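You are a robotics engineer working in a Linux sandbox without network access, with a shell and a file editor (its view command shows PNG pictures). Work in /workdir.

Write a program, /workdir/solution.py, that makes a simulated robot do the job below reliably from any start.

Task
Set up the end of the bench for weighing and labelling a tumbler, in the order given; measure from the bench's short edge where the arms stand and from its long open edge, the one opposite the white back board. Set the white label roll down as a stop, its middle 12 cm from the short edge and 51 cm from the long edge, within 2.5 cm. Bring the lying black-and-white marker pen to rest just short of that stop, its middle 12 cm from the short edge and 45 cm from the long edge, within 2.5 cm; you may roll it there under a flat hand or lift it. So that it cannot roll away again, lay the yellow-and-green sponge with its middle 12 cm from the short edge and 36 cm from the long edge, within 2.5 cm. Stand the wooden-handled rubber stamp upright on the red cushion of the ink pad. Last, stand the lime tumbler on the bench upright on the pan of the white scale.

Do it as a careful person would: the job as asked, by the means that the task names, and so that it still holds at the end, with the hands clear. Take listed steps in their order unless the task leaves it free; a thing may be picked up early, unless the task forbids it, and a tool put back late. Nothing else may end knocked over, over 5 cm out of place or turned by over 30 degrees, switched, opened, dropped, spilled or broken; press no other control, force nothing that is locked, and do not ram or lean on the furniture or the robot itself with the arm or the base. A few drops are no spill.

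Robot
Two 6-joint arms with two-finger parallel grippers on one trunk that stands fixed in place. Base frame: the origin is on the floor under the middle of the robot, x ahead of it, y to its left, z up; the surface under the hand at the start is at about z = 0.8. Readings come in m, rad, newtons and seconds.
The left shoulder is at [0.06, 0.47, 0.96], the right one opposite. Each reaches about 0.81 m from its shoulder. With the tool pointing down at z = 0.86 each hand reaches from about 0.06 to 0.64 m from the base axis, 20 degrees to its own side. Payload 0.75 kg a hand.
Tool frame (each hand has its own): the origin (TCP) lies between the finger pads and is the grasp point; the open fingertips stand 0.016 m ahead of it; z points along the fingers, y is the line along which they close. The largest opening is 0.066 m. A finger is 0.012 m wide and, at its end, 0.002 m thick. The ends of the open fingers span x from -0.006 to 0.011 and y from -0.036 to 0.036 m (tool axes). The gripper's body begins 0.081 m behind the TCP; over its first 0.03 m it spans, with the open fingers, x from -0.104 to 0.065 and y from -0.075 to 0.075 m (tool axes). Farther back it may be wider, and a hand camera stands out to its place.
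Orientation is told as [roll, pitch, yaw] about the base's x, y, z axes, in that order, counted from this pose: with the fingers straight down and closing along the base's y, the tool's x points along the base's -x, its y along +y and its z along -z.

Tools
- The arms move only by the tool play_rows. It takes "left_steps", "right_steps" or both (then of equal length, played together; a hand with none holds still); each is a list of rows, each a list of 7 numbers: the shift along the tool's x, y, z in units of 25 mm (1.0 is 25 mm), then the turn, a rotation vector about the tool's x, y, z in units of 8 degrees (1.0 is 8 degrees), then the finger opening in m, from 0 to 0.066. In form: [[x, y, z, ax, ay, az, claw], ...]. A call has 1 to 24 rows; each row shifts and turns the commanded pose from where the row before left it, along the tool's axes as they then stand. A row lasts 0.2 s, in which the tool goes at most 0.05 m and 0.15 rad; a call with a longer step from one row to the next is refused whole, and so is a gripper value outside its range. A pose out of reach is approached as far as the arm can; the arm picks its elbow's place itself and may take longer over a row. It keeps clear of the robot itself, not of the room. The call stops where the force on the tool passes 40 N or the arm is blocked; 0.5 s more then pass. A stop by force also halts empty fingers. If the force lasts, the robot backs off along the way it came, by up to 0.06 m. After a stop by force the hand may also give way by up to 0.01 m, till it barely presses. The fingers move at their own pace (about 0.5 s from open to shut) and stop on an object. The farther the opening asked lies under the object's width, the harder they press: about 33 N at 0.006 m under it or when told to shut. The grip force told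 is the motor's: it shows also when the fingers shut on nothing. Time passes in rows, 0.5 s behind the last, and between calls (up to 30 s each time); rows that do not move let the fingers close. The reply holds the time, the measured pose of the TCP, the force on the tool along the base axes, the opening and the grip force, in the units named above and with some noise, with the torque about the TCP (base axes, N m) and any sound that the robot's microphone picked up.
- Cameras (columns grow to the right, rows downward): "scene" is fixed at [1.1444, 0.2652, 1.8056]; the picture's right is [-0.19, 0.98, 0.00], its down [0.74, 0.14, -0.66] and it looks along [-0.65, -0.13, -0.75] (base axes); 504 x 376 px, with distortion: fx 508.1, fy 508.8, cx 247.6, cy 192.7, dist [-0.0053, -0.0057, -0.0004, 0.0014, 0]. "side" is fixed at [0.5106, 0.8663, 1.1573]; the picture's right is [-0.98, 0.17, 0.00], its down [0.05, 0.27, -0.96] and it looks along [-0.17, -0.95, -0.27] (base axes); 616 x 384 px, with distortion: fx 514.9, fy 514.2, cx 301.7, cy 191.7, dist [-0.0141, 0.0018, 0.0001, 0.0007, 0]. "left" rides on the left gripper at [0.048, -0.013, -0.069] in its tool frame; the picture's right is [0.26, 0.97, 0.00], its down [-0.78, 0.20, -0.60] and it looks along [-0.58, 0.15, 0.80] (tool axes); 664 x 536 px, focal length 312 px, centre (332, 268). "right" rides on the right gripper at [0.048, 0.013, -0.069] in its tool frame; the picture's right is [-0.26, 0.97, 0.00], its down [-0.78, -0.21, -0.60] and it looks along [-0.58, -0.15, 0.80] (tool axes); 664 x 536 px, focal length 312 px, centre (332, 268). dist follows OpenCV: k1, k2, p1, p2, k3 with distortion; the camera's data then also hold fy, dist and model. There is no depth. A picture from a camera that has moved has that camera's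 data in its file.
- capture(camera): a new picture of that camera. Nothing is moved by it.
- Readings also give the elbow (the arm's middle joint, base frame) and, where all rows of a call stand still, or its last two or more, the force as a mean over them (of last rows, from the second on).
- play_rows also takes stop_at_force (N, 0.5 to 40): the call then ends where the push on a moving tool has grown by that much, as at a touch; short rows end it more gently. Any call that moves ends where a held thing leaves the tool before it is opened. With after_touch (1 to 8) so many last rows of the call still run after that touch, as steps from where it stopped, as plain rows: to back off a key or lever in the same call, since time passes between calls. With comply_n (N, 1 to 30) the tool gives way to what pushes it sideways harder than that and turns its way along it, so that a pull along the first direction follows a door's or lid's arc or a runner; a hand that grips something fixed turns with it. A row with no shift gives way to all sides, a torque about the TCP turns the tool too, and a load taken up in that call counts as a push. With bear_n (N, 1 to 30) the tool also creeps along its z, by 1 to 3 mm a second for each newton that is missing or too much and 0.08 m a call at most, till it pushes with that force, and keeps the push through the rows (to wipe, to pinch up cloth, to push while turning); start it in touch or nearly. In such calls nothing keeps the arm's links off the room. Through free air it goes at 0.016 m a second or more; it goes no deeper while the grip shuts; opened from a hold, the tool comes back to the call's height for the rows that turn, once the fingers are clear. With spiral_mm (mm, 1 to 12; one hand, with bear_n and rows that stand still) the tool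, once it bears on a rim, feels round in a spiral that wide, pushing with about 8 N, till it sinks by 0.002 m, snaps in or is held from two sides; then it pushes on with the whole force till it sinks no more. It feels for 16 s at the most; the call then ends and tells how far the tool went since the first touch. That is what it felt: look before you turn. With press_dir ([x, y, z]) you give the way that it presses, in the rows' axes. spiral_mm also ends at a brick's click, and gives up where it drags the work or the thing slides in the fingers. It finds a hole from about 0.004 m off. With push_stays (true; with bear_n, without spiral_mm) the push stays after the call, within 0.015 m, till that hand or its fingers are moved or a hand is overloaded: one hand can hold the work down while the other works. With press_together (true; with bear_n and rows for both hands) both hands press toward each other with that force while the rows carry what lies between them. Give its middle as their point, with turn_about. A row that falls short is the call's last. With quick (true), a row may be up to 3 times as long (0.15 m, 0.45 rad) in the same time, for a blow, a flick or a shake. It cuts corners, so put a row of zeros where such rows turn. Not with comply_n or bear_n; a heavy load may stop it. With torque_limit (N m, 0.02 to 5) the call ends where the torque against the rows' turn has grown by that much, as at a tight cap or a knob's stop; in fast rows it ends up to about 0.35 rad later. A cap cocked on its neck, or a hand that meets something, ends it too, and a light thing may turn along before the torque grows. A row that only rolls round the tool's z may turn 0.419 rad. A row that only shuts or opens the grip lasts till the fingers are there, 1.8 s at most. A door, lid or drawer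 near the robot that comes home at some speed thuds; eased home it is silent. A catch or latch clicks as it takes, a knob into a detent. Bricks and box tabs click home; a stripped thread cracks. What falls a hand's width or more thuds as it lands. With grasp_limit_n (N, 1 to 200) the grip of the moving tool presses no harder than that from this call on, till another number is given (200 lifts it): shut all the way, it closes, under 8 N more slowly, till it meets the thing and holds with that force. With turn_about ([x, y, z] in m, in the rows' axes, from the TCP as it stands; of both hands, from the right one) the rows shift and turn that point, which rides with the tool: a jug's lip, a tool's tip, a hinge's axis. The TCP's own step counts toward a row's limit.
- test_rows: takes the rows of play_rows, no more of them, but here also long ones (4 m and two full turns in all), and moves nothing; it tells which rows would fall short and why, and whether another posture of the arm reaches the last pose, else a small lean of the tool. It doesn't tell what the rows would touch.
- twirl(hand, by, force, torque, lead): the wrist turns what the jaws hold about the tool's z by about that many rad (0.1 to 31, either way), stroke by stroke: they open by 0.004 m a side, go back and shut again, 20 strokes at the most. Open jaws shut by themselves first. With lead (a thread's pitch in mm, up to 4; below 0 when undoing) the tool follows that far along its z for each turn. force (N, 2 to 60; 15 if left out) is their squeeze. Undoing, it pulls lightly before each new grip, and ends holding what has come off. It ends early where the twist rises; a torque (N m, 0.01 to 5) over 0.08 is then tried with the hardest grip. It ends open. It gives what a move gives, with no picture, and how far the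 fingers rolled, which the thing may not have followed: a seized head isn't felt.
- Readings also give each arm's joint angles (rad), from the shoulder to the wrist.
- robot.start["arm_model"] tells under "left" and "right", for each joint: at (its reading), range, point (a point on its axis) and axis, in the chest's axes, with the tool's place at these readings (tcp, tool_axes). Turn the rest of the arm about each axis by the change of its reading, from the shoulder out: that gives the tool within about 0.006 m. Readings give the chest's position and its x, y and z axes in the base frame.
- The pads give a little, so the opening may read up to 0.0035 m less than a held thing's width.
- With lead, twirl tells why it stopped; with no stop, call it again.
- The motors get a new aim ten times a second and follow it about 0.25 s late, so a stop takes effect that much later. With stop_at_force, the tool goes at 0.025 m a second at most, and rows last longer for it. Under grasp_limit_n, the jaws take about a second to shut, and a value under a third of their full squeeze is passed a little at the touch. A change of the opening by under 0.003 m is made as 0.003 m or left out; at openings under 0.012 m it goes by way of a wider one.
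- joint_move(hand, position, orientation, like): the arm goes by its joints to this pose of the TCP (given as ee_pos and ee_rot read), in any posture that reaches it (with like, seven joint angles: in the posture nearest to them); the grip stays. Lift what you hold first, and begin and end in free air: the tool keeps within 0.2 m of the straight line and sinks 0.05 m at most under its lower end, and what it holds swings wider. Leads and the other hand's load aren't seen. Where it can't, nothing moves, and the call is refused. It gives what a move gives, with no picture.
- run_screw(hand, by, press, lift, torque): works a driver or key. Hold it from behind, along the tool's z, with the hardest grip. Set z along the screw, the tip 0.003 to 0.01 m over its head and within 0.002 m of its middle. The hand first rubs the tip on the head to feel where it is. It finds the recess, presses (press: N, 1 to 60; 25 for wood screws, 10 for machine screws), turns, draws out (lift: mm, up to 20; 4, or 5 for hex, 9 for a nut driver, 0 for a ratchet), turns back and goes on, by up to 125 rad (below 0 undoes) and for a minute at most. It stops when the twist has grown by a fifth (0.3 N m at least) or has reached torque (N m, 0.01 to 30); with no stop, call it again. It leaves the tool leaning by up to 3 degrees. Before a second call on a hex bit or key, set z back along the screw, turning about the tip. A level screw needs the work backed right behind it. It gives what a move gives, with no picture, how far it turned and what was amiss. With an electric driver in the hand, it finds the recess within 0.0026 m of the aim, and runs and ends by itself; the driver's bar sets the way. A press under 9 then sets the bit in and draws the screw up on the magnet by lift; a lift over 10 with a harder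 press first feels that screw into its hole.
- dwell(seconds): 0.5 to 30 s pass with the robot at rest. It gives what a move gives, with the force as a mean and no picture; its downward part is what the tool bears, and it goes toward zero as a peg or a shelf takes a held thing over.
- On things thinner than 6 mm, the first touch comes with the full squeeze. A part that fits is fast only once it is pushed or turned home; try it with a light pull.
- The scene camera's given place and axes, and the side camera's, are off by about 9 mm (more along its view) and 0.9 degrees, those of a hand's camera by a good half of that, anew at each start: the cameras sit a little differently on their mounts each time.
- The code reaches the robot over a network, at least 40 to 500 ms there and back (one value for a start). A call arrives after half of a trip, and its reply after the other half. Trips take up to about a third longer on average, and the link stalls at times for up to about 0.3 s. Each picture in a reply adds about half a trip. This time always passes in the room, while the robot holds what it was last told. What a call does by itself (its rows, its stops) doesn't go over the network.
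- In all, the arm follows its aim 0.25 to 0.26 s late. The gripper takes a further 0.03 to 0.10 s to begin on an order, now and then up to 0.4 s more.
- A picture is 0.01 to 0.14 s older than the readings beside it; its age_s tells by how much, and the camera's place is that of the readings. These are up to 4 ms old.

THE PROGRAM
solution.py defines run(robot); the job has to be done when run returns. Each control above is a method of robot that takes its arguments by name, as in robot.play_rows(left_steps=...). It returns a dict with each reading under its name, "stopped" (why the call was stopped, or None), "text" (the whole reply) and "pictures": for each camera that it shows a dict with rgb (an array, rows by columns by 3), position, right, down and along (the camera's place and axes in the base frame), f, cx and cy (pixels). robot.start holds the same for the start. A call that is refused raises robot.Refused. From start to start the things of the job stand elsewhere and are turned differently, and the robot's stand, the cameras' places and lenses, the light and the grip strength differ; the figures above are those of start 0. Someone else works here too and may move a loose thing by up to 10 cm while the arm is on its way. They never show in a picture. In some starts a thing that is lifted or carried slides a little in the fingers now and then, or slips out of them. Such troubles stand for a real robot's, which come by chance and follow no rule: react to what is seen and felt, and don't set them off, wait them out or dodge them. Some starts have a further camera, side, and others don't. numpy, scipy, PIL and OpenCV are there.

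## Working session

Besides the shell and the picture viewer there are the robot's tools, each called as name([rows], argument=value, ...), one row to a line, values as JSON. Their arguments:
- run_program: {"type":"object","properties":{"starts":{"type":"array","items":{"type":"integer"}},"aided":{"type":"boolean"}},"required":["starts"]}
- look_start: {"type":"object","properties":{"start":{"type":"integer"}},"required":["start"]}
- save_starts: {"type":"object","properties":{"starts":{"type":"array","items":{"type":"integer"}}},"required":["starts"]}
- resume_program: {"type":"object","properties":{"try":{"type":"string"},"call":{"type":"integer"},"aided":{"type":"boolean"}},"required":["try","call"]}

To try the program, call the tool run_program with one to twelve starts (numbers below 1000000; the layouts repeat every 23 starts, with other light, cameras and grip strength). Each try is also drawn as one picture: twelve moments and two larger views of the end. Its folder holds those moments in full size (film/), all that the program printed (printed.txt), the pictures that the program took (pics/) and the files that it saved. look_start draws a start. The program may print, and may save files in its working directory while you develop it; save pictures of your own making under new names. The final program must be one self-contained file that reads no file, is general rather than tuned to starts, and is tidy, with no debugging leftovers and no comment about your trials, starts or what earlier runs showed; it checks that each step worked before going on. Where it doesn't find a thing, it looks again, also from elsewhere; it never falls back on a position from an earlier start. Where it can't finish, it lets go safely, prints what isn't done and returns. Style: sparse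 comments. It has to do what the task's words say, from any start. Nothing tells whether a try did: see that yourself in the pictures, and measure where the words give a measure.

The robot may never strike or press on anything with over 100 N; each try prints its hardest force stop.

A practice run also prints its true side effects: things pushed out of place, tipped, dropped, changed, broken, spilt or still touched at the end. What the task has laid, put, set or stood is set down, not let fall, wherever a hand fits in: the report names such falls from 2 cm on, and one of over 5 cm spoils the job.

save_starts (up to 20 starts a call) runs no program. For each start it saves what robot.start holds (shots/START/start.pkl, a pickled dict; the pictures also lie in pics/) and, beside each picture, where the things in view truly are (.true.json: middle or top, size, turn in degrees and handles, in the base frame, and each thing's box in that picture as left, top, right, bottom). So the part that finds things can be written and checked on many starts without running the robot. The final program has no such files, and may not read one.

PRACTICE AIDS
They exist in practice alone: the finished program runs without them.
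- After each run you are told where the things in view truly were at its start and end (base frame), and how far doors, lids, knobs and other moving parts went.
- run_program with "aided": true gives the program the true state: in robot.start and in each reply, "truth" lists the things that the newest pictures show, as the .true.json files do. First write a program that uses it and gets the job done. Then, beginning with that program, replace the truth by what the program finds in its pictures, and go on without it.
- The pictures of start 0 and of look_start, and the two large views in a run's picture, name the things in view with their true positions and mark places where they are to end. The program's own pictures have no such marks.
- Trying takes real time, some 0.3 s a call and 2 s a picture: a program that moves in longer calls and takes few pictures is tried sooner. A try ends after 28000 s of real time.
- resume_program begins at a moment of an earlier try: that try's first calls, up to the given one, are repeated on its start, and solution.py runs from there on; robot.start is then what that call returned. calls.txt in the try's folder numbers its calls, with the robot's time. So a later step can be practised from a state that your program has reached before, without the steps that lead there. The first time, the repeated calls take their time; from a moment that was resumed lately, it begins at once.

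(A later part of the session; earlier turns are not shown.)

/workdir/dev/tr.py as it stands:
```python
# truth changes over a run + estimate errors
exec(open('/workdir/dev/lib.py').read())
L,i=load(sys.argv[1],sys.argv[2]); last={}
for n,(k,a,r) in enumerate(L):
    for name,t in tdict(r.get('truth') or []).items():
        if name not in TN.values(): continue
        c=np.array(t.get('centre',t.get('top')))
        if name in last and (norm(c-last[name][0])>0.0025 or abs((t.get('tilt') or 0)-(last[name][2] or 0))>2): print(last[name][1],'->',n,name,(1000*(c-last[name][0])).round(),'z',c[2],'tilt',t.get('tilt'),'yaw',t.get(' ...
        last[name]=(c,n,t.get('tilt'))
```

```bash
cd /workdir && cat src/a_geo.py src/b_shapes.py src/c_view.py src/f_arm.py; cat dev/debug.py dev/replay.py dev/lib.py
```

```text
from contextlib import suppress

import cv2
import numpy as np
from scipy.interpolate import BSpline
from scipy.ndimage import maximum_filter1d
from scipy.spatial import ConvexHull
from scipy.spatial.transform import Rotation

TOP = 0.8
OPEN = 0.066
UP = np.array([0.0, 0.0, 1.0])
TOOL_DOWN = np.diag([-1.0, 1.0, -1.0])
HANDS = ("left", "right")
rad = np.radians


def rot(v):
    return Rotation.from_rotvec(v).as_matrix()


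def rotvec(m):
    return Rotation.from_matrix(m).as_rotvec()


def rot_z(a):
    c, s = np.cos(a), np.sin(a)
    return np.array([[c, -s, 0.0], [s, c, 0.0], [0.0, 0.0, 1.0]])


def upright(R):
    """The nearest orientation that is not tilted."""
    return rot_z(np.arctan2(R[1, 0] - R[0, 1], R[0, 0] + R[1, 1]))


def norm(v):
    return np.linalg.norm(v, axis=-1)


def wrap(a, period=2 * np.pi):
    return (a + period / 2) % period - period / 2


class Pose:
    def __init__(self, p=(0, 0, 0), R=None):
        self.p = np.array(p, float)
        self.R = np.eye(3) if R is None else np.array(R, float)

    def __call__(self, points):
        return np.asarray(points) @ self.R.T + self.p

    def __mul__(self, other):
        return Pose(self(other.p), self.R @ other.R)

    def inv(self):
        return Pose(-self.p @ self.R, self.R.T)

    def nudged(self, d):
        return Pose(self.p + d[:3], rot(d[3:]) @ self.R)

    def shifted(self, d):
        return Pose(self.p + d, self.R)

    def to(self, other):
        return np.r_[other.p - self.p, rotvec(other.R @ self.R.T)]

    @property
    def yaw(self):
        return np.arctan2(self.R[1, 0], self.R[0, 0])


def tool_pose(reading, hand):
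    return Pose(reading[hand + "_ee_pos"], Rotation.from_euler("xyz", reading[hand + "_ee_rot"]).as_matrix() @ TOOL_DOWN)


# ---------------------------------------------------------------- shapes

def disc(r, z, n=40, at=(0, 0)):
    a = np.arange(n) * 2 * np.pi / n
    return np.c_[at[0] + r * np.cos(a), at[1] + r * np.sin(a), np.full(n, z)]


def plate(lx, ly, z, corner=0.001, at=(0, 0)):
    a = (np.arange(4)[:, None] + np.linspace(0, 1, 5)).ravel() * np.pi / 2
    sx, sy = np.repeat([1, -1, -1, 1], 5), np.repeat([1, 1, -1, -1], 5)
    return np.c_[at[0] + sx * (lx / 2 - corner) + corner * np.cos(a),
                 at[1] + sy * (ly / 2 - corner) + corner * np.sin(a), np.full(20, z)]


def lathe(*profile, n=40):
    return np.vstack([disc(r, z, n) for r, z in profile])


def rod(*profile):
    return lathe(*profile, n=24)[:, [2, 0, 1]] + [0, 0, 0.009]


def grid(xs, ys, z):
    return np.array([[x, y, z] for x in xs for y in ys], float)


def rim(lx, ly, z):
    return np.vstack([grid((-0.3 * lx, 0, 0.3 * lx), (-ly / 2, ly / 2), z), grid((-lx / 2, lx / 2), (-0.2 * ly, 0.2 * ly), z)])


class Part:
    """A convex piece of a thing whose outline shows as a step in one colour channel."""

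    def __init__(self, points, channel, slack=0.0005, above=-1.0, weight=1.0):
        self.points, self.channel, self.slack, self.above, self.weight = points, channel, slack, above, weight
        self.planes = None
        if np.ptp(points, axis=0).min() > 1e-4:
            self.planes = np.unique(ConvexHull(points).equations.round(6), axis=0)


def finger_cut(side, opening, back):
    """Corners of a finger's cross-section, so far back from its tip."""
    xs = (-0.0015 - 0.348 * back, 0.0085 + 0.205 * back)
    ys = np.array([0.0001 + 0.093 * back, 0.0018 + 0.424 * back]) + opening / 2
    return grid(xs, side * ys, TIP - back)


TIP = 0.0165
PINCH = np.array([0.0035, 0, 0.005])
BOARD_FROM_EDGE = 0.73

PARTS = {
    "roll": [Part(disc(0.0123, 0.044), "dark", 0.0003),
             Part(lathe((0.029, 0), (0.029, 0.044)), "light", above=0.0435, weight=0.5)],
    "pen": [Part(rod((0.009, 0.0195), (0.009, 0.0655), (0.007, 0.0675)), "dark"),
            Part(rod((0.008, -0.0675), (0.008, -0.0585)), "dark", weight=0.6),
            Part(rod((0.0085, -0.0585), (0.0085, 0.0195)), "light", 0.001, weight=0.4)],
    "sponge": [Part(np.vstack([plate(0.0955, 0.0655, 0.0255, 0.009), plate(0.0955, 0.0655, 0.030, 0.009),
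                               plate(0.094, 0.064, 0.0314, 0.009), plate(0.0915, 0.0615, 0.032, 0.007)]), "green"),
               Part(np.vstack([plate(0.092, 0.062, 0, 0.007), plate(0.096, 0.066, 0.002, 0.009),
                               plate(0.096, 0.066, 0.0245, 0.009)]), "yellow", 0.001, weight=0.3)],
    "stamp": [Part(np.vstack([plate(0.061, 0.031, 0.0045, 0.003), plate(0.061, 0.031, 0.014, 0.003),
                              plate(0.057, 0.027, 0.0165, 0.002)]), "wood"),
              Part(lathe((0.0072, 0.036), (0.0135, 0.054), (0.015, 0.060), (0.015, 0.065), (0.013, 0.071),
                         (0.008, 0.076), (0.001, 0.078), n=24), "wood"),
              Part(lathe((0.008, 0.017), (0.007, 0.036), n=16), "wood", weight=0.2)],
    "pad": [Part(plate(0.1015, 0.0635, 0.014, 0.002), "red", 0.001)],
    "tumbler": [Part(lathe((0.025, 0), (0.028, 0.004), (0.028, 0.195), (0.027, 0.198), (0.024, 0.2)), "lime")],
    "scale": [Part(np.vstack([plate(0.17, 0.22, 0.012, 0.02), plate(0.17, 0.22, 0.016, 0.02),
                              plate(0.166, 0.216, 0.018, 0.018)]), "light", 0.001),
              Part(disc(0.009, 0.02, 24, (-0.055, 0.086)), "dark", 0.001, weight=0.5),
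              Part(plate(0.06, 0.024, 0.0183, at=(0, 0.086)), "dim", 0.001, weight=0.5)],
}
THINGS = tuple(PARTS)
UPRIGHT = ("roll", "stamp", "tumbler")

# For the coarse search: (colour class, wanted or not, points on or around the thing).
PROBES = {
    "roll": [("dark", 1, disc(0.005, 0.044, 4)), ("light", 1, disc(0.02, 0.044, 10))],
    "pen": [("dark", 1, grid((0.027, 0.043, 0.06), (-0.003, 0.003), 0.009)),
            ("light", 1, grid((-0.045, -0.03, -0.01, 0.007), (0,), 0.012)),
            ("dark", -1, np.vstack([grid((0.03, 0.055), (-0.021, 0.021), 0.009), [[0.08, 0, 0.009]]]))],
    "sponge": [("green", 1, grid((-0.039, 0, 0.039), (-0.024, 0, 0.024), 0.03)), ("green", -1, rim(0.116, 0.086, 0.03))],
    "stamp": [("wood", 1, disc(0.008, 0.063, 4)), ("wood", 1, grid((-0.025, 0, 0.025), (-0.009, 0.009), 0.016)),
              ("wood", -1, disc(0.048, 0.016, 8))],
    "pad": [("red", 1, grid((-0.042, 0, 0.042), (-0.023, 0, 0.023), 0.014)), ("red", -1, rim(0.13, 0.092, 0.014))],
    "tumbler": [("lime", 1, lathe((0.02, 0.008), (0.02, 0.07), n=6)), ("lime", 1, lathe((0.02, 0.13), (0.02, 0.192), n=6))],
    "scale": [("inset", 1, grid((-0.024, -0.012, 0, 0.012, 0.024), (0.08, 0.092), 0.018)),
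              ("inset", 1, disc(0.004, 0.018, 4, (-0.055, 0.086))),
              ("inset", -1, np.vstack([grid((-0.075, -0.038, 0.04, 0.06), (0.086,), 0.018), grid((-0.055, 0), (0.065,), 0.018)])),
              ("inset", -1, grid((-0.035, -0.015, 0.005, 0.025), (0.104,), 0.018)),
              ("light", 1, grid((-0.07, 0, 0.07), (-0.07, -0.02, 0.04), 0.018))],
}
PERIOD = {"roll": 0, "tumbler": 0, "pen": 2 * np.pi, "scale": 2 * np.pi, "sponge": np.pi, "stamp": np.pi, "pad": np.pi}


# ---------------------------------------------------------------- pictures

HUES = {"red": (0, 13, 0.22), "wood": (28, 11, 0.28), "yellow": (50, 10, 0.3), "lime": (78, 16, 0.35), "green": (137, 28, 0.2)}
# Channel: weights of R, G, B and the least step that counts as an outline.
CHANNELS = {"red": ((1, -0.5, -0.5), 0.1), "wood": ((0, 1, -1), 0.04), "yellow": ((0.5, 0.5, -1), 0.08),
            "lime": ((0, 1, -1), 0.12), "green": ((-1, 1, 0), 0.05), "dark": ((-0.3, -0.5, -0.2), 0.16),
            "dim": ((-0.7, 0, -0.3), 0.06), "light": ((0.3, 0.5, 0.2), 0.06), "any": ((0.3, 0.4, 0.3), 0.03)}


def paint(mask, uv, margin):
    hull = cv2.convexHull(np.int32(uv))
    cv2.fillConvexPoly(mask, hull, 1)
    cv2.polylines(mask, [hull], True, 1, 2 * margin + 1)


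class View:
    def __init__(self, name, picture, reading):
        self.name, self.reading = name, reading
        self.given = Pose(picture["position"], np.array([picture["right"], picture["down"], picture["along"]]).T)
        self.given.R = rot(rotvec(self.given.R))
        self.f = np.array([picture["f"], picture.get("fy", picture["f"])], float)
        self.centre = np.array([picture["cx"], picture["cy"]], float) - 0.5
        self.dist = picture.get("dist")
        self.cam = self.given
        self.im = self.balanced(np.asarray(picture["rgb"])[:, :, :3])
        self.size = np.array(self.im.shape[1::-1])
        self.blocked = np.zeros(self.im.shape[:2], np.uint8)
        self.cache = {}

    @staticmethod
    def balanced(rgb):
        im = rgb.astype(np.float32) + 2
        s = im[::3, ::3].reshape(-1, 3)
        level = s.mean(1)
        grey = (np.ptp(s, axis=1) < 0.3 * s.max(1)) & (level > 0.45 * np.percentile(level, 90))
        if grey.sum() < 50:
            return im / 160
        return im / (np.median(s[grey] / level[grey, None], 0) * np.median(level[grey]))

    def channel(self, key):
        if key not in self.cache:
            self.cache[key] = cv2.GaussianBlur(self.im @ np.float32(CHANNELS[key][0]), (0, 0), 0.7)
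        return self.cache[key]

    def colour_class(self, key):
        if (key,) not in self.cache:
            self.cache[key,] = self.classify(key)
        return self.cache[key,]

    def classify(self, key):
        if "hsv" not in self.cache:
            self.cache["hsv"] = cv2.split(cv2.cvtColor(cv2.GaussianBlur(self.im, (0, 0), 0.6), cv2.COLOR_RGB2HSV))
        h, s, v = self.cache["hsv"]
        if key in HUES:
            hue, width, least = HUES[key]
            out = ((np.abs(wrap(h - hue, 360)) < width) & (s > least) & (v > 0.16)) * np.float32(2) - 1
        elif key == "dark":
            out = np.clip((0.52 - v) / 0.15, -1, 1)
        elif key == "light":
            out = np.minimum(np.clip((v - 0.7) / 0.4, -1, 1), np.clip((0.22 - s) / 0.1, -1, 1))
        else:
            size = 51 if self.name in HANDS else 19
            level = self.channel("light")
            around = cv2.morphologyEx(level, cv2.MORPH_CLOSE, np.ones((size, size), np.uint8))
            out = np.clip((0.91 - level / around) / 0.05, -1, np.where((around > 0.8) & ((s < 0.3) | (v < 0.5)), 1, -1))
        if key != "lime":
            out = out * (self.colour_class("lime") <= 0)
        return (out * (1 - self.blocked)).astype(np.float32)

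    def project(self, points):
        q = (np.asarray(points) - self.cam.p) @ self.cam.R
        depth = q[..., 2]
        xy = np.clip(q[..., :2] / np.maximum(depth, 1e-4)[..., None], -30, 30)
        if self.dist is not None:
            k1, k2, p1, p2, k3 = self.dist[:5]
            x, y = np.moveaxis(np.clip(xy, -1, 1), -1, 0)
            r2 = x * x + y * y
            k = r2 * (k1 + r2 * (k2 + r2 * k3))
            xy = xy + np.stack([x * k + 2 * p1 * x * y + p2 * (r2 + 2 * x * x), y * k + p1 * (r2 + 2 * y * y) + 2 * p2 * x * y], -1)
        return xy * self.f + self.centre, depth

    def free(self, uv, border=2, mask=None):
        inside = ((uv > border) & (uv < self.size - 1 - border)).all(-1)
        u, v = np.moveaxis(np.clip(np.rint(uv), 0, self.size - 1).astype(int), -1, 0)
        return inside & ((self.blocked if mask is None else mask)[v, u] == 0)

    def sample(self, image, uv):
        uv = np.float32(uv)
        return cv2.remap(image, uv[..., 0], uv[..., 1], cv2.INTER_LINEAR, borderMode=cv2.BORDER_CONSTANT)

    def share(self, key, points):
        return (self.sample(self.colour_class(key), self.project(points)[0][None]) > 0).mean()

    def outline(self, points, step=5.0, most=60):
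        """Points along the silhouette of a convex body, with their outward normals in the picture."""
        uv, depth = self.project(points)
        front = depth > 0.012
        if front.sum() < 3 or (uv[front].max(0) < 0).any() or (uv[front].min(0) > self.size).any():
            return np.zeros((0, 3)), np.zeros((0, 2))
        points, uv, depth = points[front], uv[front], depth[front]
        a = cv2.convexHull(np.float32(uv), returnPoints=False).ravel()
        b = np.roll(a, -1)
        length = norm(points[b] - points[a]).clip(1e-9)
        length = np.minimum(length, norm(uv[b] - uv[a]) * depth[a] / self.f[0] + 1e-9)
        run = np.r_[0, np.cumsum(length)]
        n = int(np.clip(run[-1] * self.f[0] / np.median(depth) / step, 10, most))
        at = (np.arange(n) + 0.5) / n * run[-1]
        k = np.searchsorted(run, at) - 1
        t = ((at - run[k]) / length[k])[:, None]
        along = uv[b[k]] - uv[a[k]]
        normal = along[:, ::-1] * [1, -1] / norm(along).clip(1e-9)[:, None]
        normal *= np.sign(((uv[a[k]] - uv.mean(0)) * normal).sum(1))[:, None]
        return points[a[k]] * (1 - t) + points[b[k]] * t, normal

    def edges(self, key, uv, normal, reach, spread=1.0):
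        """Where the channel steps down along each normal: the pixels, and which of them were found."""
        half = int(np.ceil(2 * reach.max())) + 6
        s = np.arange(-half, half + 1) * 0.5
        line = uv[:, None] + s[None, :, None] * normal[:, None]
        side = (normal[:, ::-1] * [1, -1])[:, None] * spread
        offsets = (-1, 0, 1) if spread < 2 else np.linspace(-1, 1, 9)
        profile = np.mean([self.sample(self.channel(key), line + k * side) for k in offsets], 0)
        slope = profile[:, 3:-5] - profile[:, 5:-3]
        step = profile[:, :-8] - profile[:, 8:]
        if key == "any":
            slope, step = np.abs(slope), np.abs(step)
        free = self.free(line)
        s = s[4:-4]
        good = (step > CHANNELS[key][1]) & free[:, :-8] & free[:, 8:] & (np.abs(s) <= reach[:, None])
        good[:, 1:-1] &= (slope[:, 1:-1] >= slope[:, :-2]) & (slope[:, 1:-1] > slope[:, 2:])
        merit = np.where(good, slope * np.exp(-0.7 * (s / reach[:, None]) ** 2), 0)[:, 1:-1]
        k, i = merit.argmax(1) + 1, np.arange(len(uv))
        lo, mid, hi = slope[i, k - 1], slope[i, k], slope[i, k + 1]
        fine = np.clip(0.5 * (hi - lo) / np.maximum(2 * mid - lo - hi, 1e-6), -0.5, 0.5)
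        return uv + (s[k] + 0.5 * fine)[:, None] * normal, merit.max(1) > 0

    def pull(self, points, normal):
        """How a pixel moves along its normal as its point moves in the room."""
        q = (points - self.cam.p) @ self.cam.R
        n = normal * self.f / q[:, 2:]
        return np.c_[n, -(n * q[:, :2]).sum(1) / q[:, 2]] @ self.cam.R.T


CELL = 0.003
AREA = np.array([[0.15, -0.62], [0.93, 0.52]])


def search(view, name, allowed, count=3):
    """The likeliest places and turns of a thing on the bench, by its colours."""
    xs, ys = (np.arange(AREA[0, k], AREA[1, k], CELL) for k in (0, 1))
    pad = 45
    maps = {}

    def flat(key, z):
        if (key, z) not in maps:
            floor = np.stack(np.broadcast_arrays(xs[:, None], ys[None], TOP + z), -1)
            uv, depth = view.project(floor)
            maps[key, z] = np.pad(view.sample(view.colour_class(key), uv) * (depth > 0.02), pad)
        return maps[key, z]

    key, _, points = PROBES[name][0]
    inside = allowed(np.stack(np.broadcast_arrays(xs[:, None], ys[None], TOP), -1))
    seen = np.argwhere((flat(key, round(points[0, 2], 3))[pad:-pad, pad:-pad] > 0) & inside)
    if len(seen) < 4:
        return []
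    reach = int(norm(points[0, :2]) / CELL) + 12
    i0, j0 = np.maximum(seen.min(0) - reach, 0)
    i1, j1 = np.minimum(seen.max(0) + reach, [len(xs), len(ys)])
    period = PERIOD[name]
    turns = np.arange(0, period, rad(7.5 if period > 4 else 12)) if period else [0.0]
    best, best_turn = np.full((i1 - i0, j1 - j0), -9, np.float32), np.zeros((i1 - i0, j1 - j0), np.float32)
    for turn in turns:
        scores = []
        for key, sign, points in PROBES[name]:
            total = np.zeros_like(best)
            for (di, dj), z in zip(np.rint(points @ rot_z(turn).T / CELL).astype(int)[:, :2] + pad, points[:, 2]):
                total += flat(key, round(z, 3))[i0 + di:i1 + di, j0 + dj:j1 + dj]
            scores.append(total * np.float32(sign / len(points)))
        score = 0.5 * (np.minimum.reduce(scores) + sum(scores) / len(scores))
        best_turn[score > best] = turn
        best = np.maximum(best, score)
    best = cv2.GaussianBlur(best, (0, 0), 0.8) * inside[i0:i1, j0:j1]
    found = []
    while len(found) < count and best.max() > 0.12:
        i, j = np.unravel_index(best.argmax(), best.shape)
        found.append((float(best[i, j]), Pose([xs[i0 + i], ys[j0 + j], TOP], rot_z(best_turn[i, j]))))
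        cv2.circle(best, (int(j), int(i)), 10, -9, -1)
    return found


# ---------------------------------------------------------------- moving

class Mishap(Exception):
    pass


class Slip(Mishap):
    pass


def big_joints(hand, pose):
    """The angles of the three big joints, how each moves the tool, and how far friction and weight hold each back."""
    base, (elbow, wrist) = shoulder(hand), posture(hand, pose.p, pose.R)[:2]
    flat = (wrist - base) * [1, 1, 0] / norm((wrist - base)[:2])
    across = np.cross(flat, UP)
    upper, fore = (np.arctan2(v[2], v @ flat) for v in (elbow - base, wrist - elbow))
    twists = np.array([np.r_[np.cross(axis, pose.p - at), axis] for axis, at in ((UP, base), (across, base), (-across, elbow))])
    lever = (pose([0, 0, -0.1]) - base) @ flat - 0.45
    angles = np.array([np.arctan2(flat[1], flat[0]), upper, upper - fore])
    return angles, twists, rad([0.07, 0.95 + 1.7 * lever, 0.32]), rad([0, 3 * lever, 0])


class Arm:
    def __init__(self, job, hand):
        self.job, self.world, self.hand = job, job.world, hand
        self.aimed, self.claw, self.lean = self.read(), OPEN, np.zeros(3)

    def read(self):
        return tool_pose(self.job.reading, self.hand)

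    def pose(self):
        return self.world.tool(self.hand, self.read())

    def stance(self):
        return stance_of(self.pose(), self.hand)

    def opening(self):
        return self.job.reading[self.hand + "_opening"]

    def squeeze(self):
        return self.job.reading[self.hand + "_gripper_force"]

    def laden(self):
        return self.squeeze() > 1.5 and self.opening() > 0.004

    def play(self, aims, rest=3):
        """Sends the commanded pose through these poses. Returns False if a load's shifting stopped it on the way."""
        robot, rows, aimed = self.job.robot, [], self.aimed
        for aim in list(aims) + [aims[-1] if len(aims) else aimed] * rest:
            start, whole = aimed, aimed.to(aim)
            count = int(max(norm(whole[:3]) / 0.048, norm(whole[3:]) / 0.145)) + 1
            for k in range(1, count + 1):
                before, aimed = aimed, start.nudged(whole * k / count)
                step = before.inv() * aimed
                rows.append(([*map(float, step.p / 0.025), *map(float, rotvec(step.R) / rad(8)), self.claw], aimed))
        for k in range(0, len(rows), 24):
            steps, aims = zip(*rows[k:k + 24])
            try:
                self.job.reading = robot.play_rows(**{self.hand + "_steps": list(steps)})
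            except robot.Refused as refusal:
                raise Mishap(f"a move was refused: {refusal}") from None
            self.aimed = aims[-1]
            stopped = self.job.reading["stopped"] or ("out of reach" in self.job.reading["text"] and "a pose is out of reach")
            if stopped:
                note("  STOPPED", stopped, self.opening(), self.squeeze())
                _, _, band, sag = big_joints(self.hand, self.read())
                self.aimed, self.lean = self.read(), np.clip(-sag / band, -1, 1)
                if "left the tool" not in stopped:
                    raise Mishap(stopped.split(";")[0])
                self.job.reading = robot.dwell(seconds=0.6)
                if self.world.held and not self.laden():
                    raise Slip(f"the {self.world.held} slipped out of the fingers")
                return False
        return True

    def aims(self, path, speed):
        """The commands that take the true tool along a path of stances, easing in and out and leading the joints' friction."""
        path = np.vstack([self.stance(), path])
        step = np.diff(path, axis=0)
        run = np.r_[0, np.cumsum(np.maximum(norm(step[:, :3]) / speed, np.abs(step[:, 3:]).sum(1) / min(0.13, 6 * speed)) + 1e-9)]
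        count = int(np.ceil(run[-1])) + (3 if run[-1] > 2 else 1 if run[-1] > 0.3 else 0)
        pace = np.minimum(np.minimum(np.arange(1, count + 1) / 2, np.arange(count, 0, -1) / 4), 1)
        at = np.cumsum(pace) / pace.sum() * run[-1]
        angles, twists, band, sag = big_joints(self.hand, self.read())
        lag = self.read().to(self.aimed) - (self.lean * band + sag) @ twists
        error, aims = self.world.pose[self.hand], []
        for q in np.stack([np.interp(at, run, column) for column in path.T], -1):
            pose, before = Pose(q[:3] - error.p, error.R.T @ turned(q)), angles
            angles, twists, band, sag = big_joints(self.hand, pose)
            self.lean = np.clip(self.lean + (angles - before) / rad(0.05), -1, 1)
            aims.append(pose.nudged(lag + (self.lean * band + sag) @ twists))
        return aims

    def move(self, path, speed=0.03, rest=3):
        path = np.atleast_2d(path)
        for _ in range(5):
            if self.play(self.aims(path, speed), rest):
                note("    move", speed, "miss", (self.pose().to(pose_of(path[-1])) * [1000, 1000, 1000, 57, 57, 57]).round(1))
                return
            path = path[min(norm(path[:, :3] - self.stance()[:3]).argmin() + 1, len(path) - 1):]
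        raise Mishap("the load does not sit still in the fingers")

    def settle(self, q, tolerance=0.0015, tries=3):
        for _ in range(tries):
            miss = self.pose().to(pose_of(q))
            if norm(miss[:3] * [1, 1, 0.7]) < tolerance and norm(miss[3:]) < 14 * tolerance:
                return
            self.move(q, 0.012)

    def relax(self):
        """Takes the push off whatever the hand bears on."""
        _, twists, _, sag = big_joints(self.hand, self.read())
        self.lean = np.zeros(3)
        self.play([self.read().nudged(sag @ twists)], 1)

    def grip(self, opening):
        self.claw = float(min(opening, OPEN))
        if not self.play([]):
            self.play([])


# ---- development only
import pickle, time, traceback
_run = run
class _Spy:
    def __init__(s, robot):
        s.r=robot; s.start=robot.start; s.Refused=robot.Refused; s.log=[('start',{},s.slim(robot.start))]; s.n=0
    def slim(s, r):
        r=dict(r); r['pictures']={c:{k:(v if k!='rgb' else cv2.imencode('.png',np.ascontiguousarray(v))[1]) for k,v in p.items()} for c,p in r.get('pictures',{}).items()}
        return r
    def __getattr__(s, k):
        def f(**a):
            r=getattr(s.r,k)(**a); s.n+=1; s.log.append((k,a,s.slim(r))); return r
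        return f
_notes=[]
def note(*a):
    t=' '.join(str(np.round(x,4).tolist()) if isinstance(x,(np.ndarray,float,np.floating)) else str(x) for x in a)
    _notes.append('%3d %s'%(_spy.n,t))
    if t.split()[0] in ('MISHAP','REFUGE','HANGING','RIGHTING'): print(_notes[-1][:110])
_observe=World.observe
def _obs(W,v):
    seen=_observe(W,v)
    if v.name in HANDS: _notes[-1]+='  %s %s'%(np.round(1000*W.pose[v.name].p).astype(int).tolist(),np.round(np.degrees(rotvec(W.pose[v.name].R)),1).tolist())
    _spy.log[-1][2].setdefault('est',{})[v.name]=({n:(p.p,p.R) for n,p in W.pose.items()},(v.cam.p,v.cam.R),W.held,set(W.lost))
    return seen
World.observe=_obs
def run(robot):
    global _spy
    _spy=_Spy(robot); t0=time.process_time()
    try: _run(_spy)
    except Exception: note(traceback.format_exc()); print(traceback.format_exc()[-600:])
    finally:
        print('calls',_spy.n,'pictures',sum(l[0]=='capture' for l in _spy.log),'cpu %.0f'%(time.process_time()-t0))
        pickle.dump(_spy.log,open('log.pkl','wb')); open('notes.txt','w').write('\n'.join(_notes)+'\n')
# replays a logged run against the present sources until the calls differ
import sys,resource,time; sys.path.insert(0,'/workdir/dev')
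exec(open('/workdir/dev/lib.py').read())
L,s=load(sys.argv[1],sys.argv[2]); upto=int(sys.argv[3])
class Done(Exception): pass
class Fake:
    class Refused(Exception): pass
    def __init__(s): s.start=L[0][2]; s.n=0
    def __getattr__(s,k):
        def f(**a):
            s.n+=1
            print('   call',s.n,k,'rss %d MB'%(resource.getrusage(0).ru_maxrss/1024),'cpu %.1f'%time.process_time())
            if s.n>upto or L[s.n][0]!=k: raise Done
            return L[s.n][2]
        return f
job=Job(Fake())
try: job.work()
except Done: pass
import glob
for _f in sorted(glob.glob('/workdir/src/*.py')): exec(compile(open(_f).read(),_f,'exec'))
import sys; sys.path.insert(0,'/workdir/dev')
from ld import *
from mont import montage
TN={'roll':'label roll','pen':'marker pen','sponge':'sponge','stamp':'rubber stamp','pad':'cushion','tumbler':'lime travel tumbler','scale':'kitchen scale pan'}
def tpose(T):
    out={}
    for n,k in TN.items():
        if k not in T: continue
        t=T[k]; c=np.array(t.get('centre',t.get('top')),float)
        y=t.get('yaw')
        if y is None:
            q=np.array(t['corners']); d=q[0]-q[3]; y=np.degrees(np.arctan2(d[1],d[0]))
        y=np.radians(y)
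        if n=='scale': y+=np.pi; c=c+rot_z(y)@[0,0.018,0]
        out[n]=Pose([c[0],c[1],TOP],rot_z(y))
    return out
def tdict(lst):
    out={}
    for t in lst:
        n=t['name']
        if n=='ink pad' and 'top' in t: n='cushion'
        out.setdefault(n,t)
    return out
def overlay(v,W,zoom=1):
    im=np.uint8(np.clip(v.im*150,0,255)); im=cv2.resize(im,None,fx=zoom,fy=zoom,interpolation=cv2.INTER_CUBIC)
    for n,pose in W.known().items():
        for part in PARTS[n]:
            p,_=v.outline(pose(part.points),step=3,most=200)
            if len(p):
                for u in v.project(p)[0]:
                    x,y=np.int32(np.rint((u+0.5)*zoom-0.5))
                    if 0<=x<im.shape[1] and 0<=y<im.shape[0]: im[y,x]=(255,0,255)
    if 'bench' in W.pose:
        a=np.arange(0,0.75,0.005)
        for l in (np.c_[0*a,-a,0*a],np.c_[a,0*a,0*a],np.c_[a,0*a-BOARD_FROM_EDGE,0*a]):
            for u in v.project(W.pose['bench'](l))[0]:
                x,y=np.int32(np.rint((u+0.5)*zoom-0.5))
                if 0<=x<im.shape[1] and 0<=y<im.shape[0]: im[y,x]=(0,0,255)
    return im
def bench_true(i):
    l=i%23
    y0=0.40 if l in(0,15) else 0.25 if l in(1,2,4,5,7,10,17,20) else 0.30 if l in(18,19,21) else 0.35
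    return np.array([0.28 if l==22 else 0.23,y0,TOP])
def note(*a): print(*[np.round(x,4).tolist() if isinstance(x,(np.ndarray,float,np.floating)) else x for x in a])
def load(run):
    d=glob.glob(f'/workdir/runs/{int(run):03d}_*')[0]; L=pickle.load(open(d+'/log.pkl','rb'))
    for k,a,r in L:
        for p in r['pictures'].values(): p['rgb']=cv2.imdecode(p['rgb'],1)
    return L,int(re.search(r'start(\d+)',d).group(1))
import re
def load(run,start=None):
    d=glob.glob(f'/workdir/runs/{int(run):03d}_start{"*" if start is None else start}')[0]; L=pickle.load(open(d+'/log.pkl','rb'))
    for k,a,r in L:
        for p in r['pictures'].values(): p['rgb']=cv2.imdecode(p['rgb'],1)
    return L,int(re.search(r'start(\d+)',d).group(1))
def views_of(L):
    last=None
    for n,(k,a,r) in enumerate(L):
        if k!='capture': last=r
        for c in ['scene','side','left','right']:
            if c in r['pictures']:
                v=View(c,r['pictures'][c],last); v.n=n; v.est=r.get('est',{}).get(c); v.truth=r.get('truth'); yield v
def restore(v):
    W=World(); P,cam,held,lost=v.est; W.pose={n:Pose(*x) for n,x in P.items()}; W.lost=lost; v.cam=Pose(*cam); return W
```

```bash
cd /workdir && ls runs | tail -5; ls runs/*21* ; python dev/tr.py 21 25 | head -150
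```

```text
021_start25
021_start27
021_start28
021_start33
021_start39
runs/006_start21:
calls.txt
film
film.png
log.pkl
notes.txt
pics
printed.txt
solution.py

runs/021_start17:
calls.txt
film
film.png
log.pkl
notes.txt
pics
printed.txt
solution.py

runs/021_start19:
calls.txt
film
film.png
log.pkl
notes.txt
pics
printed.txt
solution.py

runs/021_start20:
calls.txt
film
film.png
log.pkl
notes.txt
pics
printed.txt
solution.py

runs/021_start21:
calls.txt
film
film.png
log.pkl
notes.txt
pics
printed.txt
solution.py

runs/021_start22:
calls.txt
film
film.png
log.pkl
notes.txt
pics
printed.txt
solution.py

runs/021_start25:
calls.txt
film
film.png
log.pkl
notes.txt
pics
printed.txt
solution.py

runs/021_start27:
calls.txt
film
film.png
log.pkl
notes.txt
pics
printed.txt
solution.py

runs/021_start28:
calls.txt
film
film.png
log.pkl
notes.txt
pics
printed.txt
solution.py

runs/021_start33:
calls.txt
film
film.png
log.pkl
notes.txt
pics
printed.txt
solution.py

runs/021_start39:
calls.txt
film
film.png
log.pkl
notes.txt
pics
printed.txt
solution.py
22 -> 23 label roll [-1. -1. 24.] z 0.846 tilt 0 yaw 64.0
24 -> 25 label roll [25. 79.  8.] z 0.854 tilt 1 yaw 66.0
26 -> 27 label roll [24. 75. -6.] z 0.848 tilt 0 yaw 65.0
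29 -> 30 label roll [ -4.  -3. -13.] z 0.835 tilt 0 yaw 65.0
30 -> 31 label roll [ 1. -1. -4.] z 0.831 tilt 0 yaw 65.0
31 -> 32 label roll [ 0.  0. -9.] z 0.822 tilt 0 yaw 65.0
45 -> 46 marker pen [ 0. -3.  0.] z 0.809 tilt 3 yaw 0.0
46 -> 47 marker pen [ 1.  1. 25.] z 0.834 tilt 3 yaw 0.0
48 -> 49 marker pen [ 43. -71.   6.] z 0.84 tilt 4 yaw 1.0
51 -> 52 marker pen [  6.   0. -17.] z 0.823 tilt 3 yaw 1.0
52 -> 53 marker pen [ 0. -1. -5.] z 0.818 tilt 3 yaw 1.0
53 -> 54 marker pen [ 0.  1. -9.] z 0.809 tilt 3 yaw 1.0
55 -> 56 marker pen [0. 0. 0.] z 0.809 tilt 0 yaw 1.0
57 -> 58 label roll [ 0. -3.  0.] z 0.822 tilt 0 yaw 65.0
```

```bash
cd /workdir && sed -n 1,140p runs/021_start25/notes.txt | cut -c1-170
```

```text
  0   look scene RO1.4 PE1.1 SP1.4 ST1.0 PA1.4 TU1.4
  0   look side pe1.1 sp1.4 st1.1 pa1.3 tu1.3 ro1.1 SC1.3
  0   look left pe1.0 sp1.3 sc1.3  [-8, -6, 4] [-1.1, -4.8, -0.1]
  0   look right ro1.4 pe1.0 st1.2 pa1.3  [-3, -1, 8] [-0.5, 2.4, 1.1]
  1     move 0.03 miss [1.3, -0.5, -0.1, 0.2, -0.4, -0.2]
  2   look right ro1.4 pe0.8 st1.3 pa1.4  [-3, -2, 6] [-0.3, 2.2, 1.2]
  3     move 0.03 miss [-3.8, 1.5, 2.7, -0.7, -0.3, 0.4]
  4   look right ro1.4 pe1.1 sp1.4 st1.3 pa1.4 tu1.4 sc1.0  [-6, 4, 4] [-0.6, 2.1, 1.4]
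  5     move 0.03 miss [0.7, 2.2, 4.9, 0.0, -0.2, 0.0]
  6   look left sp1.3 tu1.1  [-7, -6, 5] [-0.7, -5.7, -0.4]
  7     move 0.03 miss [-0.6, -2.1, -0.9, 0.0, 0.2, -0.3]
  8   look left sp1.3 sc1.3  [-5, -4, 6] [0.2, -5.0, 0.2]
  9     move 0.03 miss [-2.8, -1.7, 6.9, 0.8, -1.3, 0.3]
 10   look left sp1.4 st0.7 tu1.3 sc1.1 ro1.3  [1, 12, 3] [4.1, -4.1, 0.6]
 11   look scene ro1.4 pe1.1 sp1.4 st1.1 pa1.4 tu1.4
 12   look side ro1.0 pe1.1 sp1.4 st1.1 pa1.4 tu1.4 sc1.3
 12    option roll right [75.0, 0.0, -30.0] 75.0 [0.0, 0.0, 0.0] 0.7529 0.1719
 12 PLAN roll right  [75.0, -0.0, -30.0]
 13     move 0.03 miss [4.1, 0.2, 0.8, 0.8, -0.3, -0.3]
 14   look right ro1.4  [-5, -1, 3] [-1.1, 2.1, 1.3]
 15     move 0.012 miss [-0.3, -1.2, -0.7, 0.1, 0.1, -0.1]
 16     move 0.012 miss [0.7, 0.4, 1.3, -0.0, 0.1, -0.2]
 17     move 0.012 miss [-1.1, 0.0, -0.5, -0.1, 0.1, 0.2]
 18   look right ro1.3  [-5, 0, 2] [-1.3, 2.2, 1.1]
 19     move 0.012 miss [-0.8, 0.4, 0.6, 0.3, -0.2, 0.1]
 20     move 0.007 miss [2.1, -0.8, -2.2, -0.3, -0.0, -0.1]
 21     move 0.012 miss [0.4, 1.2, 0.4, -0.3, -0.0, -0.0]
 22   gripped 0.0563 32.9 [-0.0933, 1.1542, 0.5463, -4.3028, 1.1322, -1.437]
 23     move 0.01 miss [0.7, 1.0, 3.7, 0.4, 0.2, 0.4]
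 24   load 1.0968 0.8718 0.8667 0.566 0.07
 24   look right   [-5, 0, 2] [-1.3, 2.2, 1.1]
 24   held 0.0563 32.7 [-0.1, 0.2, -0.2] [0.2, -1.4, 0.1]
 25     move 0.02 miss [-1.2, -0.2, -2.7, -0.1, 0.4, -0.1]
 26   load 1.0885 0.8718 0.8667 0.5419 0.0021
 26   look right   [-5, 0, 2] [-1.3, 2.2, 1.1]
 26   held 0.0563 33.2 [-0.2, 0.2, -0.3] [0.2, -1.6, 0.1]
 27     move 0.02 miss [-1.5, 0.2, 1.4, -0.1, -0.1, -0.5]
 28   look scene sp1.4 st1.1 pa1.4 tu1.3
 29   load 1.08 0.859 0.8667 0.5525 0.0001
 29   look right   [-4, 1, 2] [-1.2, 2.3, 1.4]
 29   held 0.0563 32.9 [-0.2, 0.2, -0.3] [0.2, -1.6, 0.1]
 30     move 0.008 miss [1.0, -0.9, -1.4, 0.1, -0.1, 0.2]
 31     move 0.012 miss [0.6, -0.5, 1.0, 0.0, -0.1, -0.1]
 32     move 0.004 miss [0.0, -0.1, -6.3, -0.0, -0.0, -0.3]
 32   set [0.0021, -0.06, -0.2854, -0.0474, -0.0297, -5.1693]
 35     move 0.01 miss [0.3, 1.8, 6.7, 0.8, -0.2, 0.0]
 36     move 0.015 miss [-0.6, 0.6, -1.1, -0.2, -0.1, -0.0]
 37   look right ro1.4 pe0.8 st1.1  [-5, 0, 5] [-0.5, 1.3, 0.8]
 38   look scene ro1.4 pe1.1 sp1.4 st1.1 pa1.4 tu1.4
 39   look side pe1.0 sp1.4 st1.1 pa1.4 tu1.4 sc1.3
 39 PLACED roll [0.338, -1.3711, 0.0283]
 39    option pen right [-1.0, -8.0, 0.0] 0.0 [0.0, 0.0, 0.0] 1.2656 0.1151
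 39 PLAN pen right  [-1.0, -8.0, -0.0]
 40     move 0.03 miss [0.7, -0.3, 0.4, 0.5, -0.1, -0.1]
 41   look right pe1.1 pa1.4 tu1.4 sc1.3  [1, 1, 2] [-2.2, 1.9, 1.2]
 42     move 0.012 miss [0.1, -0.6, -0.6, -0.1, 0.3, -0.0]
 43   look right pe1.1 pa1.4 tu1.2 sc1.0  [2, 1, 0] [-2.1, 1.5, 1.1]
 45     move 0.007 miss [0.1, 1.1, -1.3, -0.1, -0.3, -0.0]
 46   gripped 0.0154 33.2 [-0.0325, 1.3864, -1.2072, -1.6105, -5.4192, -0.0569]
 47     move 0.01 miss [-1.3, -0.6, 3.0, 0.0, 0.1, 0.2]
 48   look right   [2, 1, 0] [-2.1, 1.5, 1.1]
 48   held 0.0154 32.8 [0.0, -0.0, -0.0] [0.0, 0.0, 0.0]
 49     move 0.02 miss [2.1, -1.7, -2.8, -0.2, -0.3, -0.2]
 50   look scene ro1.2 sp1.4 st1.1 pa1.4 tu1.4
 51   look right ro1.1  [-2, -1, 0] [-1.9, 1.7, 0.9]
 51   held 0.0154 32.8 [0.0, -0.0, -0.0] [0.0, 0.0, 0.0]
 52     move 0.008 miss [-0.2, 0.8, -1.9, -0.2, -0.1, -0.1]
 53     move 0.012 miss [-0.6, 0.6, 0.6, 0.2, -0.1, 0.0]
 54     move 0.004 miss [-0.5, 0.5, -6.2, 0.0, 0.3, 0.0]
 54   set [-0.4629, 0.4677, -0.1887, 0.693, 4.6331, 0.1291]
 57     move 0.01 miss [0.8, 2.8, 6.9, 0.9, -0.8, 0.2]
 58     move 0.015 miss [-0.2, -0.3, 1.1, -0.2, 0.4, 0.3]
 59   look right ro1.3 pe1.2 st1.1 pa1.4 tu1.3  [-2, 1, 0] [-1.7, 1.6, 0.9]
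 60   look scene ro1.3 pe1.1 sp1.4 st1.1 pa1.4 tu1.4
 61   look side ro1.2 pe1.2 sp1.4 st1.1 pa1.4 tu1.4 sc1.3
 61 PLACED pen [1.4901, 0.6289, -0.2055]
 61    option sponge left [-0.0, 0.0, 38.0] -36.0 [0.0, 0.0, 0.0] 6.4027 0.2232
 61 PLAN sponge left  [-0.0, 0.0, 38.0]
 62     move 0.03 miss [-3.3, -2.1, -4.7, -0.9, -0.3, -0.1]
 63     move 0.03 miss [2.2, 3.1, -3.1, -1.1, 0.6, 0.2]
 64   look left SP1.4  [-1, 13, 6] [0.6, -4.3, 0.9]
 64 MISHAP something has moved
 65   look scene ro1.4 pe1.2 st1.1 pa1.4 tu1.4 SP1.4
 66   look side ro1.3 pe1.2 sp1.4 st1.1 pa1.4 tu1.4 sc1.3
 66    option sponge left [-0.0, 0.0, 38.0] -36.0 [0.0, 0.0, 0.0] 12.5262 0.2235
 66    option sponge left [-0.0, 0.0, 38.0] -36.0 [0.0, 0.0, 0.0] 12.5262 0.2235
 66    option sponge left [-0.0, 0.0, 38.0] -36.0 [0.0, 0.0, 0.0] 12.5262 0.2235
 66 PLAN sponge left  [-0.0, 0.0, 38.0]
 67     move 0.03 miss [0.8, 1.7, -0.9, 0.2, 0.3, -0.2]
 68   look left SP1.4  [-1, 14, 7] [-0.0, -4.2, 0.9]
 68 MISHAP something has moved
 69   look scene ro1.4 pe1.2 st1.1 pa1.4 tu1.4 SP1.4
 70   look side ro1.3 pe1.2 sp1.4 st1.2 pa1.4 tu1.4 sc1.3
 70    option sponge left [-0.0, 0.0, 38.0] -36.0 [0.0, 0.0, 0.0] 18.5884 0.2236
 70    option sponge left [-0.0, 0.0, 38.0] -36.0 [0.0, 0.0, 0.0] 18.5884 0.2236
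 70    option sponge left [-0.0, 0.0, 38.0] -36.0 [0.0, 0.0, 0.0] 18.5884 0.2236
 70 PLAN sponge left  [-0.0, 0.0, 38.0]
 71     move 0.03 miss [-0.1, 0.2, -0.1, 0.2, -0.3, 0.0]
 72   look left SP1.4  [-1, 12, 7] [-0.4, -4.2, 0.7]
 72 MISHAP something has moved
 73   look scene ro1.4 pe1.2 st1.1 pa1.4 tu1.4 SP1.4
 74   look side ro1.3 pe1.2 sp1.4 st1.2 pa1.4 tu1.4 sc1.3
 74    option sponge left [-0.0, 0.0, 38.0] -36.0 [0.0, 0.0, 0.0] 24.5843 0.2234
 74    option sponge left [-0.0, 0.0, 38.0] -36.0 [0.0, 0.0, 0.0] 24.5843 0.2234
 74    option sponge left [-0.0, 0.0, 38.0] -36.0 [0.0, 0.0, 0.0] 24.5843 0.2234
 74 PLAN sponge left  [-0.0, 0.0, 38.0]
 75     move 0.03 miss [-1.0, 0.3, -0.7, 0.2, -0.0, 0.0]
 76   look left SP1.4  [-1, 12, 7] [-0.5, -4.2, 0.7]
 76 MISHAP something has moved
 77   look scene ro1.4 pe1.2 st1.1 pa1.4 tu1.4 SP1.4
 78   look side ro1.3 pe1.2 sp1.4 st1.1 pa1.4 tu1.4 sc1.3
 78    option sponge left [-0.0, 0.0, 38.0] -36.0 [0.0, 0.0, 0.0] 30.5902 0.2234
 78    option sponge left [-0.0, 0.0, 38.0] -36.0 [0.0, 0.0, 0.0] 30.5902 0.2234
 78    option sponge left [-0.0, 0.0, 38.0] -36.0 [0.0, 0.0, 0.0] 30.5902 0.2234
 78 PLAN sponge left  [-0.0, 0.0, 38.0]
 79     move 0.03 miss [0.7, -0.6, 1.3, -0.3, -0.0, 0.0]
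 80   look left SP1.4  [-1, 13, 7] [-0.6, -4.2, 0.9]
 80 MISHAP something has moved
 81   look scene ro1.4 pe1.2 st1.1 pa1.4 tu1.4 SP1.4
 82   look side ro1.3 pe1.2 sp1.4 st1.1 pa1.4 tu1.4 sc1.3
 82    option sponge left [-0.0, 0.0, 38.0] -36.0 [0.0, 0.0, 0.0] 36.597 0.2233
 82    option sponge left [-0.0, 0.0, 38.0] -36.0 [0.0, 0.0, 0.0] 36.597 0.2233
 82    option sponge left [-0.0, 0.0, 38.0] -36.0 [0.0, 0.0, 0.0] 36.597 0.2233
 82 PLAN sponge left  [-0.0, 0.0, 38.0]
 83     move 0.03 miss [0.7, -1.1, 1.5, -0.4, 0.0, -0.2]
 84   look left SP1.4  [-1, 13, 8] [-0.6, -4.2, 1.0]
 84 MISHAP something has moved
 85   look scene ro1.4 pe1.2 st1.1 pa1.4 tu1.4 SP1.4
 86   look side ro1.3 pe1.2 sp1.4 st1.1 pa1.4 tu1.4 sc1.3
 86    option sponge left [-0.0, 0.0, 38.0] -36.0 [0.0, 0.0, 0.0] 42.5871 0.2233
 86    option sponge left [-0.0, 0.0, 38.0] -36.0 [0.0, 0.0, 0.0] 42.5871 0.2233
 86    option sponge left [-0.0, 0.0, 38.0] -36.0 [0.0, 0.0, 0.0] 42.5871 0.2233
 86 PLAN sponge left  [-0.0, 0.0, 38.0]
 87     move 0.03 miss [-0.5, -0.9, 0.4, -0.2, -0.0, 0.1]
 88   look left SP1.4  [-1, 13, 8] [-0.7, -4.3, 1.0]
 88 MISHAP something has moved
 89   look scene ro1.4 pe1.3 st1.1 pa1.4 tu1.4 SP1.4
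 90   look side ro1.3 pe1.2 sp1.4 st1.1 pa1.4 tu1.4 sc1.3
 90    option sponge left [-0.0, 0.0, 38.0] -36.0 [0.0, 0.0, 0.0] 48.5837 0.2231
 90    option sponge left [-0.0, 0.0, 38.0] -36.0 [0.0, 0.0, 0.0] 48.5837 0.2231
```

```bash
cd /workdir && cat dev/t14.py | head -50; cat dev/sh.py; cat dev/t16.py | head -30; ls dev
```

```text
# scale detection per view
exec(open('/workdir/dev/lib.py').read())
import time
name=sys.argv[3] if len(sys.argv)>3 else 'scale'
tot={}
for i in range(int(sys.argv[1]),int(sys.argv[2])):
    s=start(i); T=tpose(truth(i)); out=[]
    W=World()
    for cam in ['scene','side','left','right']:
        v=View(cam,s['pictures'][cam],s)
        if cam in HANDS:
            W.mount[cam]=tool_pose(s,cam).inv()*v.given; W.calibrate(v)
        W.aim(v); W.mask_robot(v)
        uv,d=v.project(T[name](PARTS[name][0].points)); vis=v.free(uv).mean()
        uv,d=v.project(T[name](PARTS[name][-1].points)); lcd=v.free(uv).mean()
        t=time.time()
        c=search(v,name,lambda p:np.ones(p.shape[:-1],bool),None,6 if name=="scale" else 3)
        S=[Sighting(v,name,p,{},0.07 if cam in HANDS else 0.025) for _,p in c]
        ok=[norm(p.p-T[name].p)<0.06 and (not PERIOD[name] or abs(wrap(p.yaw-T[name].yaw,PERIOD[name]))<0.3) for _,p in c]
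        best=max([k for k in range(len(S)) if S[k].sound],key=lambda k:S[k].quality,default=None)
        res='--' if best is None else ('ok' if ok[best] else 'XX')+'%.2f'%S[best].quality
        if best is not None: tot.setdefault((cam,bool(ok[best])),[]).append((round(float(S[best].quality),2),round(float(S[best].shown),2),i))
        out.append('%s v%.1f/%.1f %-6s %s'%(cam[:2],vis,lcd,res,' '.join('%s%.2f'%('*' if o else '',sc) for o,(sc,_) in zip(ok,c))))
    0 and print(i,' | '.join('%-38s'%o for o in out))
for k in sorted(tot): print(name,k,len(tot[k]),sorted(tot[k])[:6] if k[1] else sorted(tot[k])[-8:])
# show pictures of a run with the estimate: sh.py run start n n n
exec(open('/workdir/dev/lib.py').read())
L,i=load(sys.argv[1],sys.argv[2]); want=[int(x) for x in sys.argv[3:]]; ims=[]
for v in views_of(L):
    if v.n in want:
        im=overlay(v,restore(v)) if v.est else np.uint8(np.clip(v.im*150,0,255))
        im=cv2.resize(im,(620,500)); cv2.putText(im,f'{v.n} {v.name}',(5,20),0,0.7,(255,255,0),2); ims.append(im)
c=2 if len(ims) in (2,4) else 3
while len(ims)%c: ims.append(0*ims[0])
cv2.imwrite('/workdir/dev/a.png',np.vstack([np.hstack(ims[k:k+c]) for k in range(0,len(ims),c)])[:,:,::-1])
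# held fit on logged runs
exec(open('/workdir/dev/lib.py').read())
import time
ims=[]
for st in (0,10,18):
    L,i=load(9,st); prev=None; grip=None; cur=None
    mounts={}
    for v in views_of(L):
        if v.name not in HANDS: continue
        mounts.setdefault(v.name,tool_pose(v.reading,v.name).inv()*v.given)
        if v.est is None: pre=v; continue
        W=restore(v); W.mount=mounts; held=v.est[2]
        if not held: prev=W; cur=None; continue
        if held not in ('roll','stamp','tumbler'): continue
        if cur!=held:
            cur=held; grip=prev.tool(v.name,tool_pose(pre.reading,v.name)).inv()*prev.pose[held]
            grip.p[1]-=grip([0,0,HOLDS[held].height])[1]
        W.aim(v); W.mask_robot(v); t=time.time()
        g=in_fingers(v,held,grip); T=tdict(v.truth or []).get(TN[held],{})
        if g is not None:
            P=v.tool*g; mid=P([0,0,{'roll':0.022,'stamp':0.039,'tumbler':0.1}[held]])
            print(st,v.n,held,'slide',(1000*(v.tool.R@(g(grip.inv()(PINCH))-PINCH))).round(1),'turn',np.degrees(rotvec(g.R@grip.R.T)).round(1),'tilt %.1f'%np.degrees(np.arccos(P.R[2,2])),'true',T.get('tilt'),'err',(1000*(mid-T.get('centre',mid))).round(1),'%.2fs'%(time.time()-t))
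            W2=World(); W2.pose={held:P}; ims.append(cv2.resize(overlay(v,W2),(464,375)))
        else: print(st,v.n,held,None)
while len(ims)%5: ims.append(0*ims[0])
cv2.imwrite('dev/a.png',np.vstack([np.hstack(ims[k:k+5]) for k in range(0,len(ims),5)])[:,:,::-1])
a.png
b.png
boxfit.py
build.py
col.py
debug.py
exits.pkl
fing.py
fr.py
fr2.py
gen1.py
ld.py
left0.png
lib.py
mk.sh
mont.py
o1.txt
o2.txt
replay.py
right0.png
scene0.png
scene1.png
sh.py
side0.png
t1.py
t10.py
t11.py
t12.py
t13.py
t14.py
t15.py
t16.py
t17.py
t2.py
t20.py
t21.py
t22.py
t23.py
t3.py
t4.py
t5.py
t6.py
t7.py
t8.py
t9.py
tr.py
x1.py
x2.py
x_sponge.py
```

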